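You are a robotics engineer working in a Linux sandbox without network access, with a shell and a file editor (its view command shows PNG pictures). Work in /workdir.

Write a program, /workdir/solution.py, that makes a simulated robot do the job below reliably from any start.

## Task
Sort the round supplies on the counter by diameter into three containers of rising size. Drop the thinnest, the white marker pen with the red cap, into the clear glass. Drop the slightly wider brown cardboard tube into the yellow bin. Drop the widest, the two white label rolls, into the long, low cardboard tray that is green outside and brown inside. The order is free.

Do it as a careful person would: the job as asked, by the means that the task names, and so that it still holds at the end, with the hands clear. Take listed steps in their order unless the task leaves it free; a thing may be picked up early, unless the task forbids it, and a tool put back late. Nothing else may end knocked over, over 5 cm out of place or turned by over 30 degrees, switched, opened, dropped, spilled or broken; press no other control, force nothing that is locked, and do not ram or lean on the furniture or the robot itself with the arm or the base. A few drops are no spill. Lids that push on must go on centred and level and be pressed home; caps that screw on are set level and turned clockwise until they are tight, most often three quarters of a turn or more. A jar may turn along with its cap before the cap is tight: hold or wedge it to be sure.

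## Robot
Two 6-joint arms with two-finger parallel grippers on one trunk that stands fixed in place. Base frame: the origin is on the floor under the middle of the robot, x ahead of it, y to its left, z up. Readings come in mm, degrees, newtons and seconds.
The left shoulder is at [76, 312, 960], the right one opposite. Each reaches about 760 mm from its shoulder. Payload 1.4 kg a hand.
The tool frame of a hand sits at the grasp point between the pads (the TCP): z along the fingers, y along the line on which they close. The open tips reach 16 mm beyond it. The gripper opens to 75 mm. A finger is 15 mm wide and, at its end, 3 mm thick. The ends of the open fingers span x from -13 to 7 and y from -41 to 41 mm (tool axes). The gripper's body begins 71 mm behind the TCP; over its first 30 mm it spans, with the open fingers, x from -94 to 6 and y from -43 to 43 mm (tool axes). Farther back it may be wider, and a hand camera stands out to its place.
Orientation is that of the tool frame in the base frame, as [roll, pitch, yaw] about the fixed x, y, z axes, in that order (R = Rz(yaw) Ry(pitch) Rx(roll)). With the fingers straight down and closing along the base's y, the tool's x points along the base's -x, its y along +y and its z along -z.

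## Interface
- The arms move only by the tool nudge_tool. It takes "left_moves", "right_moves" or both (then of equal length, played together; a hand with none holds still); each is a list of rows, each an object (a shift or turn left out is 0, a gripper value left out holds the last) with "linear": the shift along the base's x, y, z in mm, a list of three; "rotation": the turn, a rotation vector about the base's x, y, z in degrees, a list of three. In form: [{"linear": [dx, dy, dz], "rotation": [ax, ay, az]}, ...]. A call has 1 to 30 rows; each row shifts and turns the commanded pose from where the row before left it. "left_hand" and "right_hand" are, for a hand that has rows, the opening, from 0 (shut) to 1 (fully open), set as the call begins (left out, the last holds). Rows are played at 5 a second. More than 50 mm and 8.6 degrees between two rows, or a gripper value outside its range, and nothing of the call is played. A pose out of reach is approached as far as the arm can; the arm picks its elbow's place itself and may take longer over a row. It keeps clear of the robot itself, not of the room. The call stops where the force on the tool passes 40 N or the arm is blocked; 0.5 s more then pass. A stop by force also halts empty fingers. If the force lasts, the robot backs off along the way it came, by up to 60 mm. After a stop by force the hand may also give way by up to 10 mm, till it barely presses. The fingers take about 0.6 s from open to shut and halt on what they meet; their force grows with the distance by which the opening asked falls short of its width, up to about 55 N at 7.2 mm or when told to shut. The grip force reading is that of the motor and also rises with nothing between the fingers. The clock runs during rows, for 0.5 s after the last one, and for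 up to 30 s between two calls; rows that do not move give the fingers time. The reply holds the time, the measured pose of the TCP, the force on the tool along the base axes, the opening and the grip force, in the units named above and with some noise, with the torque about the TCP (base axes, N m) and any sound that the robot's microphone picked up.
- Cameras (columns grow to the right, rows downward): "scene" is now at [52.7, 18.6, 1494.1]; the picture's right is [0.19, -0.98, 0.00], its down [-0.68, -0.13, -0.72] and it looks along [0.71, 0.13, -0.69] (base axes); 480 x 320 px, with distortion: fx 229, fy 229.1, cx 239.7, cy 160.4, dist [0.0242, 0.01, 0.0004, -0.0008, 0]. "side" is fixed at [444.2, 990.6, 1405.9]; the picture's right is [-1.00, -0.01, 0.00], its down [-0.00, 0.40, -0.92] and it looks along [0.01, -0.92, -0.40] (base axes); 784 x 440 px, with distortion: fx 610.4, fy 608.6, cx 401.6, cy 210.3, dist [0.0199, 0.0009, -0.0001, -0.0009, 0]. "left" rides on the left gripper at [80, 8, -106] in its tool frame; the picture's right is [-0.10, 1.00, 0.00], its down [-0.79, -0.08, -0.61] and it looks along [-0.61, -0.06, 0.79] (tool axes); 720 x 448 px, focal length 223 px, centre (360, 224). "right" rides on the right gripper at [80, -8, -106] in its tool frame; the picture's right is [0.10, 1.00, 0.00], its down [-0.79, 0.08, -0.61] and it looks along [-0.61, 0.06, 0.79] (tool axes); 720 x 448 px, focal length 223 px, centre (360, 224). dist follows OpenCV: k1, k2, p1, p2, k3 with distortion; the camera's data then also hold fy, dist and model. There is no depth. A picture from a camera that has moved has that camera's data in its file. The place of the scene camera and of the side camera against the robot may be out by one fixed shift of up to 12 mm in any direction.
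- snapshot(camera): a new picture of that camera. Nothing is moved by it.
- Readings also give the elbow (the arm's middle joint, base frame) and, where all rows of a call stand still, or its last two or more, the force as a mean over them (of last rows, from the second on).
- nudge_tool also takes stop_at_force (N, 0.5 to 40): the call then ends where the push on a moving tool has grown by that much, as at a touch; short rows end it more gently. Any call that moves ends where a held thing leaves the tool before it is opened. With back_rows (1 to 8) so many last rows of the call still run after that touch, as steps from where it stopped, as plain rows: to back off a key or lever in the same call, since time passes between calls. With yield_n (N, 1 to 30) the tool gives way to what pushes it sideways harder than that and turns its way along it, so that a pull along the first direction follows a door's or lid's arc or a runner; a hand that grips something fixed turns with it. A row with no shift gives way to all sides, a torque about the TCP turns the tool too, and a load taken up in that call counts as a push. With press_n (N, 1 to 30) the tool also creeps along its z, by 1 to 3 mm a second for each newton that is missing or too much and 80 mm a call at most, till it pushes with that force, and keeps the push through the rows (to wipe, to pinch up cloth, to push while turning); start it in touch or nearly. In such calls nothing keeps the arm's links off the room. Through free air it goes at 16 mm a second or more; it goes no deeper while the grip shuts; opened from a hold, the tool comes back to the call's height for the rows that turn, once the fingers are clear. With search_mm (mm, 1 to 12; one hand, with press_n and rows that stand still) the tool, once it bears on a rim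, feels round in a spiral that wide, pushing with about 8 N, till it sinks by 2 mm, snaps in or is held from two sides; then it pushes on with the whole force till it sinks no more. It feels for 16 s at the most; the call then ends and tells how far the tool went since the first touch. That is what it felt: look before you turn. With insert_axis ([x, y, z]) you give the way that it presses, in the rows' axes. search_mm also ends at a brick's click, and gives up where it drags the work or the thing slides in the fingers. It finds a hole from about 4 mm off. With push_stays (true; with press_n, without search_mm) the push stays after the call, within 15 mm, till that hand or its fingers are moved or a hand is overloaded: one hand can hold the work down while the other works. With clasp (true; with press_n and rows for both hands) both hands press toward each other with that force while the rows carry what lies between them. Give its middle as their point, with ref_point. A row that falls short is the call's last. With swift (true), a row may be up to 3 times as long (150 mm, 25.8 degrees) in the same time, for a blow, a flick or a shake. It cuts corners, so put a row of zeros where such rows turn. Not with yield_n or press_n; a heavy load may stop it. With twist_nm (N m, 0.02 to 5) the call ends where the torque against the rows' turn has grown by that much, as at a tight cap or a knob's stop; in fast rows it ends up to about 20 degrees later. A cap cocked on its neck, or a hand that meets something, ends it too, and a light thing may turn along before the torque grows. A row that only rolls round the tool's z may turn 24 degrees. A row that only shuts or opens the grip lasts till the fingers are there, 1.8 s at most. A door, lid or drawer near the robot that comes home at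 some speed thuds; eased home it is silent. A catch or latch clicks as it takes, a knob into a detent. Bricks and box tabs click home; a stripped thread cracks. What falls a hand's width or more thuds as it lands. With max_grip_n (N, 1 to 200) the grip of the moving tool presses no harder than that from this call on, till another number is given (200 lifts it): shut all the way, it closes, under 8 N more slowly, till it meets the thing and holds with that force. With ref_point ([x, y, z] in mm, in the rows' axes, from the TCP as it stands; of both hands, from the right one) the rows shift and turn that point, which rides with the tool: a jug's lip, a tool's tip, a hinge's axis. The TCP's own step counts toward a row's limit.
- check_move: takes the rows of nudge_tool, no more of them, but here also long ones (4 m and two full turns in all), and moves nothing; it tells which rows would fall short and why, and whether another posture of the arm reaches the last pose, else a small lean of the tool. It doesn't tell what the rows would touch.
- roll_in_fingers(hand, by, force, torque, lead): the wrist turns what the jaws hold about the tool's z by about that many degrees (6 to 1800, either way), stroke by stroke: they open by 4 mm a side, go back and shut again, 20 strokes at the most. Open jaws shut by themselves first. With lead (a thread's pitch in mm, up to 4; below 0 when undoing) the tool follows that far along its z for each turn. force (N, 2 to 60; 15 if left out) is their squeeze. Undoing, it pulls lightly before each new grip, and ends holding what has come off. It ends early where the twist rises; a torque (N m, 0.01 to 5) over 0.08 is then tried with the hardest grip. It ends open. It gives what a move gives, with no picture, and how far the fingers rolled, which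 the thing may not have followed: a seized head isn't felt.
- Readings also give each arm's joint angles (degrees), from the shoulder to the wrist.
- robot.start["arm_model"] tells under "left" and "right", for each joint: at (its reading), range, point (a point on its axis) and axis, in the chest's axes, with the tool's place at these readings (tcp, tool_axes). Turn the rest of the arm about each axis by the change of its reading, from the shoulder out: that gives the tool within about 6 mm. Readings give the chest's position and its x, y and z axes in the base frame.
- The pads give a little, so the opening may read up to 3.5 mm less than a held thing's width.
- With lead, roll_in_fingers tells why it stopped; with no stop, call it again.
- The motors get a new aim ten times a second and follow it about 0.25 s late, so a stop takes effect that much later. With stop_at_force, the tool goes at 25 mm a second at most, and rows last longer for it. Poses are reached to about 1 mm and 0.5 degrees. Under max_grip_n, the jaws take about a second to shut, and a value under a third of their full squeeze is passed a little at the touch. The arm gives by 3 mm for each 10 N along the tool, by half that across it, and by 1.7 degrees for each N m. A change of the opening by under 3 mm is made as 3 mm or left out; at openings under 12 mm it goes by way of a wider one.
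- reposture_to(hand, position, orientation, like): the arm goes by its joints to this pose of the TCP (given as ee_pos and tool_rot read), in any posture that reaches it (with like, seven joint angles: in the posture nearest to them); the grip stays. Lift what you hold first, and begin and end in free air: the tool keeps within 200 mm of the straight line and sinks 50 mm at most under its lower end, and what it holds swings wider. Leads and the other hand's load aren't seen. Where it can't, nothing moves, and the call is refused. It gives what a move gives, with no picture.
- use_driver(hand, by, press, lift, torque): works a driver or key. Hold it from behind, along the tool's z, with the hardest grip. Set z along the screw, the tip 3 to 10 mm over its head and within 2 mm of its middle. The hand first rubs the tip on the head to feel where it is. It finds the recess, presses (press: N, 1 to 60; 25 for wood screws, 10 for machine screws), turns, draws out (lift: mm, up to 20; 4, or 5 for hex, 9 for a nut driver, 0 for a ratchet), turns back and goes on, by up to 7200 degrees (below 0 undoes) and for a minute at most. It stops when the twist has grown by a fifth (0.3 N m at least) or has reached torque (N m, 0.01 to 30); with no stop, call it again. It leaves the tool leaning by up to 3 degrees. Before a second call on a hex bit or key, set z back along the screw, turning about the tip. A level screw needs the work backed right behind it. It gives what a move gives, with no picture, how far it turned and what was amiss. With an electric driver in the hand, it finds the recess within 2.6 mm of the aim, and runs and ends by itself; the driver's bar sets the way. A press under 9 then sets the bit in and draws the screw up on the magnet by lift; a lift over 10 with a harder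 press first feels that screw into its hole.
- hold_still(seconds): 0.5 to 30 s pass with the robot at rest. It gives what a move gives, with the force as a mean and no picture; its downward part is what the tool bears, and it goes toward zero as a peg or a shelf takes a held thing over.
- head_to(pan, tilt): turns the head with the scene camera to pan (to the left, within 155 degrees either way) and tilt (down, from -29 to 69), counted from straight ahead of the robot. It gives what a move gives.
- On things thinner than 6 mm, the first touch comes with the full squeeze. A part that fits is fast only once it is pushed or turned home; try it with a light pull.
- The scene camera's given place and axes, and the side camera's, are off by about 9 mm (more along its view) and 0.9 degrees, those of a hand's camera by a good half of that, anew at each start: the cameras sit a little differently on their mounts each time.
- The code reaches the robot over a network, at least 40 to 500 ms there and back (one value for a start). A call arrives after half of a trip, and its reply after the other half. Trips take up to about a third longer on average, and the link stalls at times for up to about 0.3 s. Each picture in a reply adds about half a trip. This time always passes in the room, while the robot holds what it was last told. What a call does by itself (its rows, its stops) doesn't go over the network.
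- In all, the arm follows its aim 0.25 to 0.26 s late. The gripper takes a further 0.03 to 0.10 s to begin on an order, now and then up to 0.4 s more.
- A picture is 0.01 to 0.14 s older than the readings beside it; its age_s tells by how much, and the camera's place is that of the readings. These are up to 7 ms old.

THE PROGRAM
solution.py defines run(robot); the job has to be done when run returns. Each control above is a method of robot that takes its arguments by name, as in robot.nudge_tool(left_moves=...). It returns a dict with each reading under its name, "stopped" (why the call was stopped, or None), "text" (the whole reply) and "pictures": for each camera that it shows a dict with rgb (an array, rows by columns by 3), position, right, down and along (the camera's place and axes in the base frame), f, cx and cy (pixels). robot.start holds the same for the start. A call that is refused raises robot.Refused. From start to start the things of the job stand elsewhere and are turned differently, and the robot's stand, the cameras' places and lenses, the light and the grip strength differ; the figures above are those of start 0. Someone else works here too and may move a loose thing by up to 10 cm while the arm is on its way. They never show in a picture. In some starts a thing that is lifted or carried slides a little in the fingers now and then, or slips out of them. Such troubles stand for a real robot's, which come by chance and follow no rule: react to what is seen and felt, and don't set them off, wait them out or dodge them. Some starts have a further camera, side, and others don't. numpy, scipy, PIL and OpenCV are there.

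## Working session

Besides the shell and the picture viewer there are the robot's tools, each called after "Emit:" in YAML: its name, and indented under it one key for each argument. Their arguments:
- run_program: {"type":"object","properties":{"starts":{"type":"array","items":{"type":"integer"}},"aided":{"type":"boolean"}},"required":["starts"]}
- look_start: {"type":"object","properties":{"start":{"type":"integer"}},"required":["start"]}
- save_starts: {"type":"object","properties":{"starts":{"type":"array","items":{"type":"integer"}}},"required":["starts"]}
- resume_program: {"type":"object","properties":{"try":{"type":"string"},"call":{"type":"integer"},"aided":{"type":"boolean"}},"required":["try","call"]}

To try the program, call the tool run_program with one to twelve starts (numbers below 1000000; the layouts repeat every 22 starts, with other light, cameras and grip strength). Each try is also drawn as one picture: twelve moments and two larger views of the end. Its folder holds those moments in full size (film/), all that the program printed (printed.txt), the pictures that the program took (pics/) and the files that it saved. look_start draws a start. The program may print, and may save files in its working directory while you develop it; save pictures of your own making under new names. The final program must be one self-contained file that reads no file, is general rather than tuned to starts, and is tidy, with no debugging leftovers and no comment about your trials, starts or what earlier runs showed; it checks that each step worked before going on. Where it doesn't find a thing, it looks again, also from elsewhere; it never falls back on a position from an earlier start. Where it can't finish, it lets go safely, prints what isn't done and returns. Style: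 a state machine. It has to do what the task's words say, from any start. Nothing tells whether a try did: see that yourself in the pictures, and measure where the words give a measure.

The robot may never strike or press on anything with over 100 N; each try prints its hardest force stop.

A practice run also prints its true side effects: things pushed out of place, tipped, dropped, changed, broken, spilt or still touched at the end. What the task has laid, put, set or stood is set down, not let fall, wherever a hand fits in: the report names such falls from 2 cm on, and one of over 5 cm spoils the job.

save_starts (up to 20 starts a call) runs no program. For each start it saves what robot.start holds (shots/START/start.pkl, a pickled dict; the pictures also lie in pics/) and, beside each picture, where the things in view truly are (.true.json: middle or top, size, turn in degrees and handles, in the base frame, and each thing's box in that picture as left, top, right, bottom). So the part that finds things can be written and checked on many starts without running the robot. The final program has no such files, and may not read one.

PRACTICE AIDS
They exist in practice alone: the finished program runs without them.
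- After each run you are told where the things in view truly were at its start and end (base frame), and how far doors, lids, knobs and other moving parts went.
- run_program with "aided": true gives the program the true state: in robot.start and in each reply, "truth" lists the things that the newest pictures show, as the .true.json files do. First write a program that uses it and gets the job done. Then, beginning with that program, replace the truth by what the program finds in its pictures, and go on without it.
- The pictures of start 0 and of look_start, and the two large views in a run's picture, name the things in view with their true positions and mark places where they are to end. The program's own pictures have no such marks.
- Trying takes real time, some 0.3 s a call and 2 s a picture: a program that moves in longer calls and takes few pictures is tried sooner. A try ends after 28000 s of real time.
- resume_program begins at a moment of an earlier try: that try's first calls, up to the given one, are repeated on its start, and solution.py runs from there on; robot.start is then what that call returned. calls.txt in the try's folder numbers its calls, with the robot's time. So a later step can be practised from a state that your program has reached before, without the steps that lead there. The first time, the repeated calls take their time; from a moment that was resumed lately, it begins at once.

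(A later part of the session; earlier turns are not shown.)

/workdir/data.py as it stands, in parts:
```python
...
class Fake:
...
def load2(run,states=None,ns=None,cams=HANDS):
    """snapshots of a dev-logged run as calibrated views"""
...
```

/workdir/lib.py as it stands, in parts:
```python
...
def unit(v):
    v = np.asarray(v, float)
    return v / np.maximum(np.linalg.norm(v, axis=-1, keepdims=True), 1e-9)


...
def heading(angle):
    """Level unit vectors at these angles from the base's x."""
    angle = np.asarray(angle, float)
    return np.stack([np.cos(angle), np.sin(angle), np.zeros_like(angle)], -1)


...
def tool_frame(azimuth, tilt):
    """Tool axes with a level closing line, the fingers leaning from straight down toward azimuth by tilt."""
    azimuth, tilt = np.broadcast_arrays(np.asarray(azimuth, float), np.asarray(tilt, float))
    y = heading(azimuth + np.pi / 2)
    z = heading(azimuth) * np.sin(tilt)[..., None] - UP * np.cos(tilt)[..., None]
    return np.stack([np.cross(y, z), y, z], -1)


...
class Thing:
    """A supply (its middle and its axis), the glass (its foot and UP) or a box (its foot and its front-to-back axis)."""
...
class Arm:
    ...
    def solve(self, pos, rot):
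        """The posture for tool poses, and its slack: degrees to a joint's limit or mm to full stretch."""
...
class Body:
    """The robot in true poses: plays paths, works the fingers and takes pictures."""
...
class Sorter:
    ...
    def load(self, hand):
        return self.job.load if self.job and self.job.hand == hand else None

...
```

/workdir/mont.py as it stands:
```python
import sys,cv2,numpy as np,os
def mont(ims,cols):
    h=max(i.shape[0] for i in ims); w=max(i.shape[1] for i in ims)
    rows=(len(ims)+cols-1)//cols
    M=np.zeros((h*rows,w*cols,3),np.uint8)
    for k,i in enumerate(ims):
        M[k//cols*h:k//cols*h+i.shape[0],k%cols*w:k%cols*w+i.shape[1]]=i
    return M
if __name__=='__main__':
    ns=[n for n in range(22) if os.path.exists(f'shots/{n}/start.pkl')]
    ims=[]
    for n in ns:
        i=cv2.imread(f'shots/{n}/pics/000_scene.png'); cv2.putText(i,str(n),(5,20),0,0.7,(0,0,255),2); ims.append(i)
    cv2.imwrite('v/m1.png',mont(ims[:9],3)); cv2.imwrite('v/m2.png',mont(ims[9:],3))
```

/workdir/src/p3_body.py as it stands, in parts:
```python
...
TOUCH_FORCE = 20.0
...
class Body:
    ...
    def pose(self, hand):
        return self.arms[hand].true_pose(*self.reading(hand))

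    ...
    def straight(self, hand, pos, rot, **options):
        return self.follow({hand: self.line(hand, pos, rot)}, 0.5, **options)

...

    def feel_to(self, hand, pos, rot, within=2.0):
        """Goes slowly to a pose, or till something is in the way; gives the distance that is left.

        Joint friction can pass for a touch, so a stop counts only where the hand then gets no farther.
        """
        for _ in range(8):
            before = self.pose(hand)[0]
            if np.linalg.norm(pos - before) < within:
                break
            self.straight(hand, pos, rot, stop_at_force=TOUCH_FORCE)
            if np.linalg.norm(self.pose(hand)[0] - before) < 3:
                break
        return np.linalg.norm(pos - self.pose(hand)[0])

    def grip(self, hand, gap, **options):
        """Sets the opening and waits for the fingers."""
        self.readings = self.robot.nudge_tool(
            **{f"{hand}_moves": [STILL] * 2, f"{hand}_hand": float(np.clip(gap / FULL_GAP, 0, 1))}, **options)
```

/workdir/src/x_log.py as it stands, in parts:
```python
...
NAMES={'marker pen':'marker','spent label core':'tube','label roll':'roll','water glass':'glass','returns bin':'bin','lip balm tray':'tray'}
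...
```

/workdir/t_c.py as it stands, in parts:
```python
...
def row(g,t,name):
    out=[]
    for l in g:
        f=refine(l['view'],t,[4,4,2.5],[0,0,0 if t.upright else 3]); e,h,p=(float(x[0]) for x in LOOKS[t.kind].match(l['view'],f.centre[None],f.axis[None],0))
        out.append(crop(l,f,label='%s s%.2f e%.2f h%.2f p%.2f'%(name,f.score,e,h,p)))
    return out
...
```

```bash
cd /workdir && python rep.py 015 | sed 's/SURVEY CHOOSE APPROACH AIM GRIP LIFT CARRY LET_GO/DROP/g; s/The [a-z]* slipped out of the fingers. \/ //g' | cut -c1-330; grep -H "cost" runs/01[45]*/out.txt | grep -E "tube.* 87[0-9]\.|marker.* (8[89]|9[0-9])[0-9]\.[0-9]?\]" | cut -c1-120; python - <<'EOF'
from data import *
S=pickle.load(open('shots/0/start.pkl','rb')); B=Body(Fake(S)); a=B.arms['left']
for x,y,z,az in ((600,130,1020,-20),(620,130,1020,-20),(640,130,1020,-20),(620,130,1050,-20),(600,150,1010,-30),(640,140,1010,-35)):
    print((x,y,z,az),[(t,int(a.solve(np.array([x,y,z],float),tool_frame(np.radians(az),np.radians(t)))[1])) for t in (10,15,20,25,30,35,40)])
EOF
```

```text
015_start10 590s DROP SURVEY CHOOSE APPROACH AIM CHOOSE APPROACH AIM GRIP LIFT CARRY LET_GO ok ok DROP ok SURVEY CHOOSE SURVEY CHOOSE SURVEY CHOOSE FINISH | Not done: 1 x tube not seen in the bin.
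     track tube 0.84 bin 0.50 glass 0.54 roll 0.66 tray 0.33 marker 0.61 | min glass 0.50 at 0.39 | missing ["['tube']", "['tube']", "['tube']", "['tube']", "['tube']", "['tube']", "['tube']", "['tube', 'marker']", "['tube']", "['tube']", "['tube']"]
015_start11 312s DROP ok DROP ok DROP ok SURVEY CHOOSE FINISH | Done: all supplies are in their containers.
     track tube 0.70 roll 0.64 bin 0.45 tray 0.47 marker 0.80 glass 0.36 | min glass 0.46 at 0.50 | missing ["['marker']"]
015_start5 473s DROP DROP ok DROP ok SURVEY CHOOSE SURVEY CHOOSE SURVEY CHOOSE FINISH | Not done: 1 x tube not seen in the bin.
     track tube 0.81 roll 0.65 bin 0.54 tray 0.36 marker 0.71 glass 0.67 | min glass 0.46 | missing ["['tube']", "['tube']", "['tube']", "['tube']", "['tube']", "['tube', 'marker']", "['tube']", "['tube']", "['tube']"]
015_start7 652s SURVEY CHOOSE APPROACH AIM GRIP LET_GO DROP SURVEY CHOOSE APPROACH AIM CHOOSE APPROACH AIM GRIP LIFT CARRY LET_GO ok ok DROP ok SURVEY CHOOSE SURVEY CHOOSE SURVEY CHOOSE FINISH | Not done: 1 x tube not seen in the bin.
     track tube 0.88 marker 0.65 glass 0.45 roll 0.67 tray 0.36 bin 0.52 | min glass 0.45 at 0.18 | missing ["['tube']", "['tube']", "['tube']", "['tube']", "['tube']", "['tube']", "['tube']", "['tube']", "['tube']", "['tube']", "['tube']"]
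015_start8 597s DROP DROP ok ok DROP ok SURVEY CHOOSE SURVEY CHOOSE SURVEY CHOOSE FINISH | Not done: 1 x tube not seen in the bin.
     track tube 0.66 roll 0.46 bin 0.54 tray 0.44 marker 0.80 glass 0.57 | min glass 0.41 at 0.31 marker* 0.41 | missing ["['tube']", "['tube']", "['tube']", "['tube']", "['tube']", "['tube']", "['tube']", "['tube']", "['tube']", "['tube']", "['tube']"]
015_start9 401s DROP ok DROP ok ok DROP ok SURVEY CHOOSE FINISH | Done: all supplies are in their containers.
     track tube 0.76 bin 0.42 roll 0.62 glass 0.52 tray 0.35 marker 0.79 | min glass 0.50 at 0.43 | missing ["['marker']"]
runs/014_start0/out.txt:     tube left [496.7  -9.2 872.1] cost 20.9 tilt 15 cpu 0.1
runs/014_start2/out.txt:     tube left [394.4 127.9 873.2] cost 3.1 tilt 35 cpu 2.8
runs/015_start10/out.txt:     marker left [532.3 213.  959.8] cost 7.6 tilt 15 cpu 0.8
runs/015_start9/out.txt:     tube right [478.5 116.9 872. ] cost 6.5 tilt 50 cpu 2.9
(600, 130, 1020, -20) [(10, -110), (15, -91), (20, -71), (25, -51), (30, -31), (35, -10), (40, 10)]
(620, 130, 1020, -20) [(10, -127), (15, -108), (20, -88), (25, -68), (30, -47), (35, -26), (40, -5)]
(640, 130, 1020, -20) [(10, -144), (15, -125), (20, -105), (25, -84), (30, -64), (35, -43), (40, -21)]
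(620, 130, 1050, -20) [(10, -141), (15, -123), (20, -103), (25, -84), (30, -63), (35, -42), (40, -21)]
(600, 150, 1010, -30) [(10, -100), (15, -82), (20, -63), (25, -43), (30, -23), (35, -3), (40, 17)]
(640, 140, 1010, -35) [(10, -137), (15, -118), (20, -100), (25, -80), (30, -61), (35, -41), (40, -21)]
```

```bash
cd /workdir && cat > t_hid.py <<'EOF'
from t_c import *
ims=[]
for run in ('015_start7','015_start10'):
    ls=load2('runs/'+run,states=['SURVEY'])[-10:]
    T=[t for l in ls for t in l['truth'] if NAMES.get(t['name'])=='tube' and 'centre' in t] or [dict(centre={'015_start7':[538,-15,875],'015_start10':[620,5,875]}[run],yaw=5)]
    t=Thing('tube',np.array(T[0]['centre'],float),heading(np.radians(T[0]['yaw']+90)))
    ims+=row([ls[i] for i in (0,1,6,7)],t,run[-2:])
cv2.imwrite('v/a.png',mont(ims,4))
EOF
python t_hid.py
```

```text
(no output)
```

View /workdir/v/a.png

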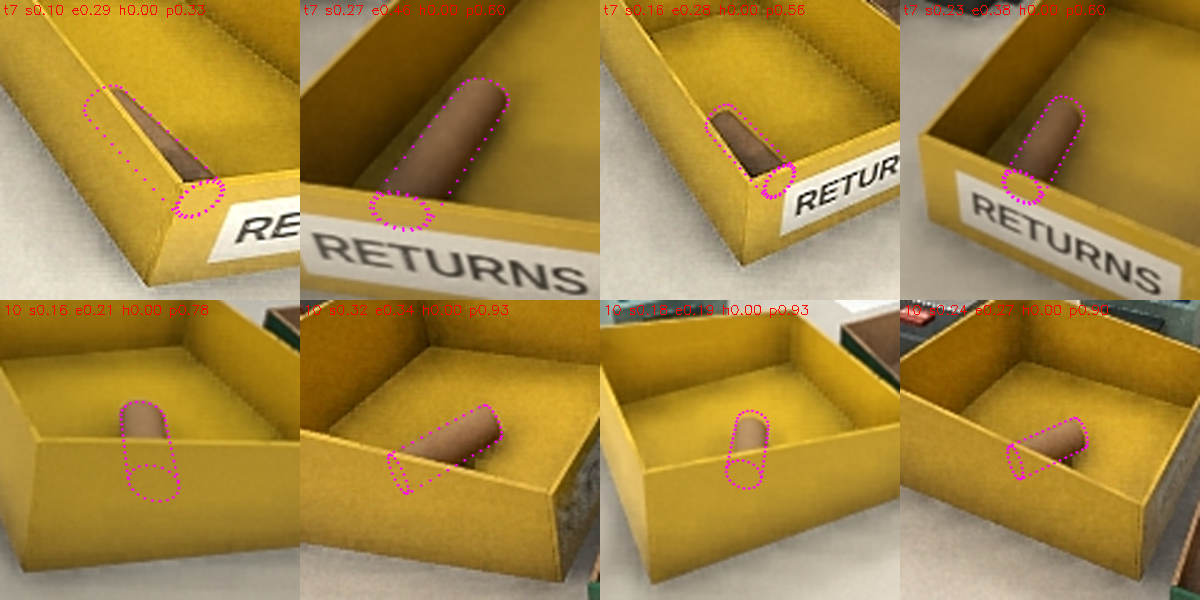

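```bash
cd /workdir && sed -n 4,34p runs/015_start7/out.txt | cut -c1-200; grep -c . runs/015_start7/calls.txt; grep -h "track tray" runs/01[45]*/out.txt | awk '{print $4,$5,$7,$9,$10,$11}' | tr -d "(',)" | sort -k2 | awk '$2!="None"' | head -12; echo; for k in tray bin glass; do grep -h -A2 " ALIGN" runs/01[45]*/out.txt | grep "track $k" | awk '{print $5}' | tr -d "(',)" | sort | tr '\n' ' '; echo; done
```

```text
8 SURVEY
     tube 0.86 [2.1 2.2 0.1] | roll 0.80 [ 0.9  1.2 -0.1] | roll 0.78 [ 1.2  0.8 -1.6] | tray 0.72 [3.4 0.9] | marker 0.71 [-0.8  1.2 -0.8] | bin 0.62 [3.4 1.7] | glass 0.50 [3.8 0.9]  cpu 3.2
16 CHOOSE
     tube right [493.1 107.2 887.1] cost 1.5 tilt 35 cpu 0.6
16 APPROACH
     move 330mm 53deg left [ 0.6 -1.5  6.6] 0.8 F [-4.1, -4.0, -1.4] 
     move 7mm 1deg left [-0.4  0.5  2.5] 0.6 F [-3.0, -3.8, -1.0] 
     move 3mm 1deg left [-0.5  1.   0.8] 0.2 F [-0.6, -1.1, 0.2] 
29 AIM
     track tube hid 0.00 ('0.89', 'moved 7.7', 'err', '[-2.5  6.   5. ]')
     track marker hid 0.00 ('0.76', 'moved 11.4', 'err', '[-4.1  1.2  8.6]')
     track bin hid 0.56 None
     track glass hid 0.16 ('0.49', 'moved 11.1', 'err', '[-3.9  3.1]')
29 GRIP
     move 6mm 0deg left [ 0.4 -0.2 -4. ] 0.6 F [-5.7, -5.4, -3.2] 
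     move 4mm 1deg left [0.9 0.1 0.1] 0.2 F [-5.5, -5.4, -1.4] 
     move 73mm 0deg left [-1.5 -1.   3.9] 0.2 F [-1.3, -2.4, 1.2] 
     move 4mm 0deg left [-1.4 -0.6 -4.2] 0.6 F [-5.0, -5.5, -0.2] 
     move 4mm 1deg left [1.7 2.  1. ] 0.2 F [1.7, 1.1, 0.6] 
     move 3mm 0deg left [-0.1 -0.1 -5.9] 0.8 F [3.7, 3.1, 1.1] 
     move 6mm 1deg left [-0.2 -0.3 -7.7] 0.7 F [1.6, 1.3, -0.7] 
     gap 55.0 tcp [488.3 110.7 895.7]
45 LET_GO
     move 81mm 0deg left [ 0.4  1.8 -3.5] 0.1 F [-0.1, -0.4, -2.9] 
48 SURVEY
     tube 0.86 [ 2.6  0.8 -0.3] | roll 0.78 [ 1.7 -0.6 -1.8] | roll 0.77 [ 1.5 -0.3 -0.2] | marker 0.70 [-0.9  1.2 -1.2] | tray 0.70 [ 2.4 -0.8] | bin 0.61 [3.5 0.1] | glass 0.50 [ 4.  -0.5]  cpu 2.9
57 CHOOSE
     tube right [493.6 105.8 886.7] cost 1.4 tilt 35 cpu 0.6
57 APPROACH
     move 332mm 54deg left [ 0.3 -1.8  6.3] 1.3 F [-5.1, -6.2, -3.1] 
     move 7mm 1deg left [-0.3 -1.   1.2] 0.4 F [-4.2, -4.0, -1.2] 
262
0.38 0.33 2.2 [14.5 4. ]
0.38 0.33 8.7 [-2.1 -8.5] 
0.53 0.35 10.7 [-2.2 1.9] 
0.62 0.35 2.0 [2.9 1.6] 
0.31 0.36 0.9 [5.5 0.4] 
0.28 0.36 1.8 [ 2.4 -0.9]
0.53 0.36 3.7 [3.2 2.7] 
0.53 0.36 5.2 [4.4 4.2] 
0.38 0.37 2.1 [4.4 0.5] 
0.09 0.39 6.2 [-1.4 -2.4] 
0.12 0.40 4.4 [ 0.8 -0.7]
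0.50 0.41 4.9 [1.4 2.3] 

0.47 0.47 0.55 0.56 0.59 0.59 0.59 0.60 0.63 0.64 0.64 0.64 0.64 0.65 0.65 0.66 0.66 0.67 0.70 0.78 
0.57 0.67 0.68 0.71 0.73 0.73 0.73 
0.53 0.53 0.55 0.56 0.57 0.61 0.63 0.64 0.68 0.71 0.75 
```

```bash
cd /workdir && cat > t_osc.py <<'EOF'
from data import *
import sys
np.set_printoptions(suppress=True,precision=1,linewidth=200)
log=pickle.load(open(sys.argv[1]+'/log.pkl','rb'))['log']; h=sys.argv[2]; prev=None
for e in log[:int(sys.argv[4])]:
    if h+'_ee_pos' not in e: continue
    p=np.array(e[h+'_ee_pos']); R=Rotation.from_euler('xyz',e[h+'_tool_rot'],degrees=True); j=np.array(e[h+'_joint angles'])
    if e['n']>=int(sys.argv[3]) and h+'_moves' in e['kw']:
        m=e['kw'][h+'_moves']; print(e['n'],e['state'],'t%.1f'%e['time'],'rows',len(m),'cmd',np.sum([r['linear'] for r in m],0),np.sum([r['rotation'] for r in m],0),'got',p-prev[0],(R*prev[1].inv()).as_rotvec(degrees=True),'dj',j-prev[2],'saf' if 'stop_at_force' in e['kw'] else '',e['stopped'] or '')
    prev=p,R,j
EOF
python t_osc.py runs/015_start7 right 15 32
```

```text
15 APPROACH t25.2 rows 14 cmd [ 74.4 314.3 -74.2] [  6.2 -13.3  51.4] got [ 75.1 312.7 -67.5] [  6.7 -13.9  51. ] dj [ 27.8  40.6   0.  -39.3 -16.9 -11.2 -20.4]  
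16 APPROACH t27.0 rows 5 cmd [-0.7  1.6 -6.7] [-0.8 -0.   0.2] got [-1.1  2.1 -4.1] [-0.2  0.1  0.1] dj [ 0.3  0.3  0.   0.3 -0.3  0.1  0. ]  
17 APPROACH t28.8 rows 5 cmd [ 0.4 -0.5 -2.6] [-0.6 -0.1  0.1] got [-0.1  0.5 -1.8] [-0.4 -0.1  0.2] dj [ 0.1  0.2  0.   0.1 -0.1  0.2 -0.3]  
19 GRIP t31.5 rows 5 cmd [-4.1  2.9  2.7] [-0.2  0.  -0.1] got [-3.7  2.7 -1.4] [-0.5 -0.1  0.2] dj [0.7 0.  0.  0.1 0.1 0.7 0.1]  
20 GRIP t33.3 rows 5 cmd [-0.4  0.2  4.1] [ 0.4  0.2 -0.4] got [0.5 0.3 4.2] [ 0.3  0.  -0.4] dj [-0.1  0.3  0.  -1.4  0.9  0.   0.4]  
21 GRIP t37.4 rows 9 cmd [ 12.1  16.4 -70.1] [0.1 0.1 0. ] got [ 10.6  15.4 -66.2] [0.2 0.  0.1] dj [  0.4   3.5   0.    8.8 -12.4   0.    0.3] saf 
22 GRIP t39.2 rows 5 cmd [ 1.5  1.  -3.9] [-0.1  0.1 -0.1] got [ 0.2  0.4 -8.2] [-0.5  0.5  0. ] dj [ 0.   0.9  0.   0.  -0.2  0.   0. ] saf 
23 GRIP t41.0 rows 5 cmd [1.3 0.6 4.3] [ 0.4 -0.4 -0.1] got [3.  2.6 5.3] [ 0.5 -0.5 -0. ] dj [ 0.   0.7  0.  -2.2  0.8  0.   0. ] saf 
24 GRIP t42.8 rows 5 cmd [-1.7 -2.  -1. ] [-0.1  0.1 -0.1] got [-1.7 -2.  -7.1] [-0.6  0.6 -0.1] dj [-0.1  0.2  0.   0.9 -0.2  0.   0. ] saf 
25 GRIP t44.6 rows 5 cmd [0.  0.  6.1] [ 0.6 -0.5  0. ] got [-0.1 -0.2 -1.7] [ 0.1 -0.  -0.1] dj [ 0.1 -0.4  0.   1.  -0.8  0.1  0.2] saf 
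26 LET_GO t45.8 rows 2 cmd [0. 0. 0.] [0. 0. 0.] got [0. 0. 0.] [0. 0. 0.] dj [0. 0. 0. 0. 0. 0. 0.]  
27 LET_GO t48.4 rows 9 cmd [-14.5 -18.3  77.7] [-0. -0. -0.] got [-14.1 -16.5  74.1] [-0.1  0.  -0.1] dj [-0.3 -4.5  0.  -8.7 13.5 -0.1 -0.2]  
28 SURVEY t49.8 rows 2 cmd [0. 0. 0.] [0. 0. 0.] got [-0.5 -0.1  4.6] [ 0.4 -0.4 -0. ] dj [ 0.1 -0.7  0.   0.3 -0.3  0.1  0. ]  
29 SURVEY t53.4 rows 14 cmd [  31.4 -298.5  115.3] [ -0.4   2.8 -51.2] got [  34.5 -295.8  118.7] [  0.1   2.5 -50.4] dj [-28.8 -22.8   0.    8.   17.8  11.8  18.3]  
```

```bash
cd /workdir && cat > t_side.py <<'EOF'
import glob,re,numpy as np
out={'GRIP':[], 'LOWER':[]}
for f in glob.glob('runs/01[2345]*/out.txt'):
    for st,body in re.findall(r'^\d+ (GRIP|LOWER)\n((?:     .*\n)+)',open(f).read(),re.M):
        M=[(int(a),np.array(b.split(),float)) for a,b in re.findall(r'move (\d+)mm \d+deg left \[(.*?)\]',body)]
        i=[k for k,(a,_) in enumerate(M) if a>45]
        if not i: continue
        r=[b for _,b in M[i[0]:]]; k=next((b for b in r if b[2]<2.5),r[-1]); out[st].append([np.hypot(*k[:2]),k[2],len(r)])
for st,a in out.items():
    a=np.array(a); print(st,len(a),'sideways pct50/90/99/max',np.percentile(a[:,0],[50,90,99,100]).round(1),'z min/5/50/95/max',np.percentile(a[:,1],[0,5,50,95,100]).round(1))
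EOF
python t_side.py; python - <<'EOF'
p='/workdir/src/p3_body.py'; s=open(p).read()
a=s.index('    def feel_to('); b=s.index('    def grip(')
s=s[:a]+'''    def feel_to(self, hand, pos, rot, within=2.5):
        """Goes slowly up to a pose, or till something is in the way; gives the distance by which it fell short.

        Joint friction can pass for a touch, so a stop counts only where the hand then gets no farther.
        """
        way = unit(pos - self.pose(hand)[0])
        before, short = np.inf, (pos - self.pose(hand)[0]) @ way
        while within < short < before - 3:
            self.straight(hand, pos, rot, stop_at_force=TOUCH_FORCE)
            before, short = short, (pos - self.pose(hand)[0]) @ way
        return short

'''+s[b:]
open(p,'w').write(s)
EOF
```

```text
GRIP 156 sideways pct50/90/99/max [0.9 1.9 3.6 5.1] z min/5/50/95/max [-12.7  -3.8  -0.4   2.    3.8]
LOWER 130 sideways pct50/90/99/max [1.4 3.2 4.4 6.1] z min/5/50/95/max [-10.2  -6.1   0.8   5.5  11. ]
```

```bash
cd /workdir && cat build.sh && ./build.sh final && wc -l solution.py && sed -n 1,420p solution.py
```

```text
#!/bin/bash
# ./build.sh        -> lib.py only;  ./build.sh dev -> solution.py with logger;  ./build.sh final -> plain solution.py
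cd /workdir
cat src/p0_head.py src/p1_arm.py src/p2_see.py src/p2_scene.py src/p2_plan.py src/p3_body.py src/p4_job.py > lib.py
[ "$1" = dev ] && cat lib.py src/x_log.py > solution.py
[ "$1" = final ] && cp lib.py solution.py
exit 0
1425 solution.py
"""Sort the round supplies on the counter: marker to the glass, tube to the bin, label rolls to the tray.

Lengths are in mm and angles in radians unless a name or comment says otherwise.
"""
from collections import Counter
from copy import copy
from dataclasses import dataclass, replace
from enum import Enum, auto

import cv2
import numpy as np
from scipy.spatial.transform import Rotation, Slerp

HANDS = ("left", "right")
UP = np.array([0.0, 0.0, 1.0])
COUNTER = 860.0
WORK_MIDDLE, WORK_HALF = np.array([545.0, 30.0]), np.array([255.0, 600.0])
FULL_GAP = 75.0
FINGERTIP = 16.0


@dataclass(frozen=True)
class Supply:
    """A kind of round thing to be sorted."""
    radius: float
    length: float
    count: int
    home: str
    squeeze: float
    gap: float


@dataclass(frozen=True)
class Container:
    """A kind of container: half extents, rim height at the back and at the front, floor height."""
    half_x: float
    half_y: float
    back: float
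    front: float
    floor: float


SUPPLIES = {
    "tube": Supply(radius=12.4, length=54.0, count=1, home="bin", squeeze=10.0, gap=55.0),
    "roll": Supply(radius=30.0, length=54.0, count=2, home="tray", squeeze=20.0, gap=FULL_GAP),
    "marker": Supply(radius=9.0, length=135.0, count=1, home="glass", squeeze=25.0, gap=42.0),
}
CONTAINERS = {
    "bin": Container(half_x=100.0, half_y=84.6, back=85.0, front=61.0, floor=3.0),
    "tray": Container(half_x=75.0, half_y=160.0, back=60.0, front=35.0, floor=3.0),
    "glass": Container(half_x=39.5, half_y=39.5, back=92.0, front=92.0, floor=12.0),
}
BOXES = ("bin", "tray")


# ---------------------------------------------------------------- geometry

def unit(v):
    v = np.asarray(v, float)
    return v / np.maximum(np.linalg.norm(v, axis=-1, keepdims=True), 1e-9)


def dot(a, b):
    return np.sum(a * b, -1)


def heading(angle):
    """Level unit vectors at these angles from the base's x."""
    angle = np.asarray(angle, float)
    return np.stack([np.cos(angle), np.sin(angle), np.zeros_like(angle)], -1)


def wrap(angle):
    return (angle + np.pi) % (2 * np.pi) - np.pi


def grid(*values):
    """Every combination of the given values, as one flat array for each argument."""
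    return [g.ravel() for g in np.meshgrid(*(np.asarray(v, float) for v in values), indexing="ij")]


def turn(vector):
    return Rotation.from_rotvec(vector).as_matrix()


def angle_between(rot_a, rot_b):
    return np.arccos(np.clip((np.sum(rot_a * rot_b, (-1, -2)) - 1) / 2, -1, 1))


def tool_frame(azimuth, tilt):
    """Tool axes with a level closing line, the fingers leaning from straight down toward azimuth by tilt."""
    azimuth, tilt = np.broadcast_arrays(np.asarray(azimuth, float), np.asarray(tilt, float))
    y = heading(azimuth + np.pi / 2)
    z = heading(azimuth) * np.sin(tilt)[..., None] - UP * np.cos(tilt)[..., None]
    return np.stack([np.cross(y, z), y, z], -1)


@dataclass(eq=False)
class Thing:
    """A supply (its middle and its axis), the glass (its foot and UP) or a box (its foot and its front-to-back axis)."""
    kind: str
    centre: np.ndarray
    axis: np.ndarray
    score: float = 0.0

    @property
    def upright(self):
        return abs(self.axis[2]) > 0.7

    @property
    def underside(self):
        return self.centre[2] - (half_height(self.kind, self.axis) if self.kind in SUPPLIES else 0.0)

    @property
    def support(self):
        """The height of what it rests on: the counter, unless it is clearly higher."""
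        return self.underside if self.underside > COUNTER + 16 else COUNTER

    @property
    def pose(self):
        return self.centre, self.frame()

    def frame(self):
        """Its own axes, as columns."""
        if self.kind in BOXES:
            return np.stack([self.axis, np.cross(UP, self.axis), UP], -1)
        across = unit(np.cross(self.axis, np.eye(3)[np.argmin(np.abs(self.axis))]))
        return np.stack([across, np.cross(self.axis, across), self.axis], -1)

    def hull(self):
        """Points round its two ends."""
        ring = heading(np.linspace(0, 2 * np.pi, 16, endpoint=False))
        if self.kind in SUPPLIES:
            size = SUPPLIES[self.kind]
            ring, heights = ring * size.radius, (-size.length / 2, size.length / 2)
        else:
            size = CONTAINERS[self.kind]
            ring = ring / np.abs(ring).max(1, keepdims=True) if self.kind in BOXES else ring
            ring, heights = ring * [size.half_x, size.half_y, 0], (0, size.back)
        return self.centre + np.concatenate([ring + UP * height for height in heights]) @ self.frame().T

    def inset(self, points):
        """How far points lie inside a supply, or inside a container's walls as seen from above."""
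        x, y, z = np.moveaxis((points - self.centre) @ self.frame(), -1, 0)
        if self.kind in SUPPLIES:
            size = SUPPLIES[self.kind]
            a, b = np.hypot(x, y) - size.radius, np.abs(z) - size.length / 2
        elif self.kind in BOXES:
            size = CONTAINERS[self.kind]
            a, b = np.abs(x) - size.half_x, np.abs(y) - size.half_y
        else:
            return CONTAINERS[self.kind].half_x - np.hypot(x, y)
        return -np.hypot(np.maximum(a, 0), np.maximum(b, 0)) - np.minimum(np.maximum(a, b), 0)

    def distance(self, points):
        """Distance from points to a supply's surface or a container's walls."""
        if self.kind in SUPPLIES:
            return -self.inset(points)
        above = np.maximum(points[..., 2] - self.centre[2] - CONTAINERS[self.kind].back, 0)
        return np.hypot(self.inset(points) - 1.5, above) - 2.0

    def can_hold(self, other):
        if self.kind == "glass":
            return other.kind == "marker" and other.upright
        return self.kind in BOXES and other.kind in SUPPLIES

    def holds(self, other):
        return self.can_hold(other) and self.inset(other.centre) > 0

    def clashes(self, other):
        """Whether the two would have to share their room."""
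        low, high = sorted((self, other), key=lambda thing: thing.underside)
        if self.can_hold(other) or other.can_hold(self) or high.underside > low.hull()[:, 2].max() - 10:
            return False
        return any(a.inset(b.centre + (b.hull() - b.centre) * np.array([0, 0.4, 0.75])[:, None, None]).max() > 0
                   for a, b in ((self, other), (other, self)))

    def apart(self, other):
        """How far two sightings of one kind lie apart, counting a turn as well."""
        along = self.axis @ other.axis
        along = along if self.kind in BOXES else abs(along)
        return np.linalg.norm(self.centre - other.centre) + 50 * np.arccos(np.clip(along, -1, 1))

    def moved(self, pos, rot):
        """This thing, given in a frame with that pose, in the outer frame."""
        return replace(self, centre=pos + rot @ self.centre, axis=rot @ self.axis)

    def seen_from(self, pos, rot):
        return replace(self, centre=rot.T @ (self.centre - pos), axis=rot.T @ self.axis)


def half_height(kind, axis):
    """How far a supply with this axis reaches below its middle."""
    size, steep = SUPPLIES[kind], np.abs(axis[..., 2])
    return size.length / 2 * steep + size.radius * np.sqrt(np.maximum(1 - steep ** 2, 0))

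# ---------------------------------------------------------------- the arms

REST_POSE = np.array([340.0, 0.0, 885.0])


class Arm:
    """Closed-form kinematics of one arm, built from the robot's arm model.

    A posture is: the yaw of the arm's plane, the slopes of its three links, the hand's side swing and its roll.
    The wrist's true angles may differ from their readings by an offset; poses are true ones unless named readings.
    """

    def __init__(self, hand, model, chest):
        point = np.array(model["point"], float) + chest
        axis = np.array(model["axis"], float)
        tool = np.array(model["tool_axes"], float).T
        self.hand = hand
        self.side = 1.0 if hand == "left" else -1.0
        self.base = self.model_base = point[0] * [1, 1, 0]
        self.offset = np.zeros(6)
        outward = unit(np.cross(axis[1], UP))
        wrist = point[6] + axis[6] * ((point[5] - point[6]) @ axis[6])
        self.wrist = tool.T @ (wrist - np.array(model["tcp"]) - chest)
        shoulder, elbow, pitch, wrist, swing = (
            complex(p @ outward, p[2])
            for p in (point[1] - self.base, point[3] - self.base, point[4] - self.base, wrist - self.base,
                      unit(np.cross(tool[:, 2], axis[1]))))
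        self.shoulder = shoulder
        self.links = np.array([abs(elbow - shoulder), abs(pitch - elbow), (wrist - pitch) / swing])
        slopes = np.angle([elbow - shoulder, pitch - elbow, swing])
        self.zero = np.radians(model["at"])[[1, 3, 4]] + np.diff(slopes, prepend=0.0)
        limits = np.radians(model["range"])
        self.pitch_limits = limits[[1, 3, 4]]
        self.wrist_limits = np.ptp(limits[[5, 6]], axis=1) / 2

    def solve(self, pos, rot):
        """The posture for tool poses, and its slack: degrees to a joint's limit or mm to full stretch."""
        wrist = pos + rot @ self.wrist - self.base
        yaw = np.arctan2(wrist[..., 1], wrist[..., 0])
        normal = heading(yaw + np.pi / 2)
        y, z = rot[..., 1], rot[..., 2]
        swing = unit(np.cross(z, normal))
        side = np.arcsin(np.clip(dot(z, normal), -1, 1))
        roll = np.arctan2(dot(y, swing), dot(y, np.cross(swing, z)))
        last = np.arctan2(swing[..., 2], dot(swing, heading(yaw)))
        span = (np.hypot(wrist[..., 0], wrist[..., 1]) + 1j * wrist[..., 2]
                - self.links[2] * np.exp(1j * last) - self.shoulder)
        upper, fore, reach = self.links[0].real, self.links[1].real, np.abs(span)
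        first = np.angle(span) + np.arccos(np.clip((upper ** 2 + reach ** 2 - fore ** 2) / (2 * upper * reach), -1, 1))
        posture = np.stack([yaw, first, np.angle(span - upper * np.exp(1j * first)), last, side, roll], -1)
        both = np.stack([posture, posture - self.offset])
        joints = wrap(self.zero - np.diff(both[..., 1:4], axis=-1, prepend=0.0))
        room = np.concatenate([joints - self.pitch_limits[:, 0], self.pitch_limits[:, 1] - joints,
                               self.wrist_limits - np.abs(both[..., 4:])], -1)
        return posture, np.minimum(np.degrees(room.min((0, -1))), upper + fore - reach)

    def joints(self, posture):
        """Shoulder, elbow, wrist pitch joint and wrist centre, and the axis of the side swing."""
        chain = self.shoulder + np.cumsum(self.links * np.exp(1j * posture[..., 1:4]), -1)
        chain = np.concatenate([np.full_like(chain[..., :1], self.shoulder), chain], -1)
        outward = heading(posture[..., 0])
        points = self.base + outward[..., None, :] * chain.real[..., None] + UP * chain.imag[..., None]
        return points, outward * np.cos(posture[..., 3:4]) + UP * np.sin(posture[..., 3:4])

    def pose(self, posture):
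        points, swing = self.joints(posture)
        normal = heading(posture[..., 0] + np.pi / 2)
        side, roll = posture[..., 4:5], posture[..., 5:6]
        z = np.cross(normal, swing) * np.cos(side) + normal * np.sin(side)
        y = np.cross(swing, z) * np.cos(roll) + swing * np.sin(roll)
        rot = np.stack([np.cross(y, z), y, z], -1)
        return points[..., 3, :] - rot @ self.wrist, rot

    def read_posture(self, pos, rot):
        """The posture that a reading of the tool's pose stands for."""
        return self.solve(pos + self.base - self.model_base, rot)[0]

    def true_pose(self, pos, rot):
        return self.pose(self.read_posture(pos, rot) + self.offset)

    def reading(self, pos, rot):
        """What the robot reads, and has to be told, for this true pose."""
        pos, rot = self.pose(self.solve(pos, rot)[0] - self.offset)
        return pos - self.base + self.model_base, rot

    def calibrate(self, offset):
        """Takes on a wrist offset, such that the tool's place reads true in the arm's rest pose."""
        rest = self.model_base + REST_POSE
        self.offset = offset
        self.base = self.base + rest - self.true_pose(rest, tool_frame(0.0, 0.0))[0]

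    def link_balls(self, posture):
        """Centres and radii of balls that cover the forearm and the wrist."""
        points, swing = self.joints(posture)
        elbow, pitch, wrist = (points[..., i, :] for i in (1, 2, 3))
        centres = [elbow + (pitch - elbow) * s for s in np.linspace(0, 1, 6)]
        centres += [(pitch + wrist) / 2 + swing * 15, wrist + swing * 45, wrist + swing * 70]
        return np.stack(centres, -2), np.array([50, 38, 36, 36, 38, 45, 45, 40, 40], float)

    def hand_balls(self, gap):
        """Centres (tool frame) and radii of balls that cover the fingers, the gripper's body and its camera."""
        balls = []
        for s in (1, -1):
            face = gap / 2
            for a, b, count in (((5, face + 1.5, 14.5, 1.5), (2, face + 4, -64, 4), 10),
                                ((3, face + 3, 6, 2), (2, face + 20, -64, 5), 9),
                                ((-4, face + 1.5, 14.5, 1.5), (-52, face + 7, -46, 7), 8),
                                ((-62, face + 8, -56, 9), (-86, face + 9, -66, 10), 3),
                                ((-15, face + 15, -66, 10), (-55, face + 12, -66, 10), 3),
                                ((-8, 32, -85, 17), (-80, 32, -85, 17), 4)):
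                balls.append(np.linspace(a, b, count) * [1, s, 1, 1])
        for a, b, count in (((-8, 0, -82, 17), (-80, 0, -82, 17), 3),
                            ((-44, 0, -115, 34), (-44, 0, -190, 34), 4),
                            ((-10, 0, -118, 9), (68, 7 * self.side, -116, 9), 8),
                            ((87, 8 * self.side, -116, 22), (87, 8 * self.side, -116, 22), 1)):
            balls.append(np.linspace(a, b, count))
        balls = np.concatenate(balls)
        return balls[:, :3], balls[:, 3]


def load_balls(load):
    """Centres (tool frame) and radii of balls that cover a held supply."""
    size = SUPPLIES[load.kind]
    radius = min(size.radius, 10.0)
    along = np.linspace(radius - size.length / 2, size.length / 2 - radius, int(size.length / 12) + 1)
    ring = heading(np.linspace(0, 2 * np.pi, 12 if size.radius > radius else 1, endpoint=False)) @ load.frame().T
    centres = load.centre + along[:, None, None] * load.axis + ring * (size.radius - radius)
    return centres.reshape(-1, 3), np.full(centres.size // 3, radius)



# ---------------------------------------------------------------- pictures

BLURS = (0.0, 1.3, 2.6)
RED, BROWN, YELLOW, GREEN, WHITE, DARK, NOT_RED, NOT_BROWN = range(8)


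def ramp(x, low, high):
    """0 at low and 1 at high, with a slope between."""
    return np.clip((x - low) / (high - low), 0, 1)


def white_of(rgb):
    """The colour of the brightest large areas of a picture that are not washed out."""
    pixels = rgb[::3, ::3].reshape(-1, 3)
    pixels = pixels[np.argsort(pixels.min(1) * (pixels.max(1) < 250))]
    return np.maximum(np.median(pixels[int(0.85 * len(pixels)):], axis=0), 1.0)


class View:
    """A hand camera's picture, as maps of edge direction and of paint, with the camera's pose."""

    def __init__(self, picture, origin, axes, tint):
        self.origin, self.axes = origin, axes
        self.focal, self.middle = picture["f"], np.array([picture["cx"], picture["cy"]]) - 0.5
        self.rgb = np.ascontiguousarray(picture["rgb"], np.uint8)
        self.hidden = np.zeros(self.rgb.shape[:2], bool)
        smooth = cv2.GaussianBlur(self.rgb.astype(np.float32), (0, 0), 0.8)
        self.edges = self.edge_maps(smooth)
        self.paints = self.paint_maps(smooth / np.float32(tint))

    @staticmethod
    def edge_maps(smooth):
        """For each blur: the doubled direction of the slope, evened out in contrast, and a flag for hidden pixels."""
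        doubled = ((cv2.Sobel(smooth, cv2.CV_32F, 1, 0) + 1j * cv2.Sobel(smooth, cv2.CV_32F, 0, 1)) ** 2).sum(-1)
        strength = np.sqrt(np.abs(doubled)) + 1e-3
        level = 1.2 * cv2.GaussianBlur(strength, (0, 0), 3) + 1.5 * np.median(strength) + 8
        doubled *= np.tanh(strength / level) / strength ** 2
        field = np.dstack([doubled.real, doubled.imag, np.zeros_like(strength)])
        fields = [cv2.GaussianBlur(field, (0, 0), blur) * np.hypot(1, blur / 2) if blur else field for blur in BLURS]
        return [field.astype(np.float32) for field in fields]

    @staticmethod
    def paint_maps(balanced):
        """How much each pixel looks like each paint, with a border of one half all round."""
        hue, chroma, value = cv2.split(cv2.cvtColor(balanced, cv2.COLOR_RGB2HSV))
        hue, value = (hue + 60) % 360 - 60, value / max(np.percentile(balanced.min(-1), 93), 1)
        red = ramp(np.abs(hue), 19, 11) * ramp(chroma, 0.2, 0.35)
        brown = ramp(np.abs(hue - 28), 12, 7) * ramp(chroma, 0.22, 0.35) * ramp(chroma, 0.85, 0.72)
        yellow = ramp(np.abs(hue - 46), 14, 9) * ramp(chroma, 0.25, 0.42)
        green = ramp(np.abs(hue - 120), 65, 48) * ramp(chroma, 0.08, 0.18) * ramp(value, 0.8, 0.65)
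        white = ramp(chroma, 0.32, 0.22) * ramp(value, 0.35, 0.52)
        maps = np.stack([red, brown, yellow, green, white, ramp(value, 0.68, 0.5), 1 - red, 1 - brown])
        return np.pad(maps, ((0, 0), (1, 1), (1, 1)), constant_values=0.5)

    def without(self, *hulls):
        """This view with the pixels hidden that bodies with these corner points cover."""
        mask = np.zeros(self.hidden.shape, np.uint8)
        for hull in hulls:
            pixels = self.project(hull)
            cv2.fillConvexPoly(mask, cv2.convexHull(np.int32(np.stack([pixels.real, pixels.imag], -1).round())), 1)
        view = copy(self)
        view.hidden = self.hidden | (cv2.dilate(mask, np.ones((7, 7), np.uint8)) > 0)
        view.edges = [np.where(view.hidden[..., None], np.float32([0, 0, 1]), edges) for edges in self.edges]
        view.paints = np.where(np.pad(view.hidden, 1), np.float32(0.5), self.paints)
        return view

    def moved(self, pos, rot):
        """This view, given in a frame with that pose, in the outer frame."""
        view = copy(self)
        view.origin, view.axes = pos + rot @ self.origin, rot @ self.axes
        return view

    def pixels(self, seen):
        """Pixels, as complex numbers, of points in the camera's frame; those behind it land outside the picture."""
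        pixels = (seen[..., 0] + 1j * seen[..., 1]) * (self.focal / np.maximum(seen[..., 2], 1.0))
        return np.where(seen[..., 2] > 5, pixels + complex(*self.middle), -1e3)

    def project(self, points):
        return self.pixels((points - self.origin) @ self.axes)

    def rays(self, pixels):
        flat = (pixels - self.middle) / self.focal
        return np.concatenate([flat, np.ones_like(flat[..., :1])], -1) @ self.axes.T

    def cells(self, pixels):
        """Rows and columns of pixels in a map with a border."""
        rows, columns = self.hidden.shape
        return np.clip(pixels.imag + 1.5, 0, rows + 1).astype(int), np.clip(pixels.real + 1.5, 0, columns + 1).astype(int)

    def paint_at(self, paints, pixels):
        return self.paints[(paints, *self.cells(pixels))]

    def hides(self, points):
```

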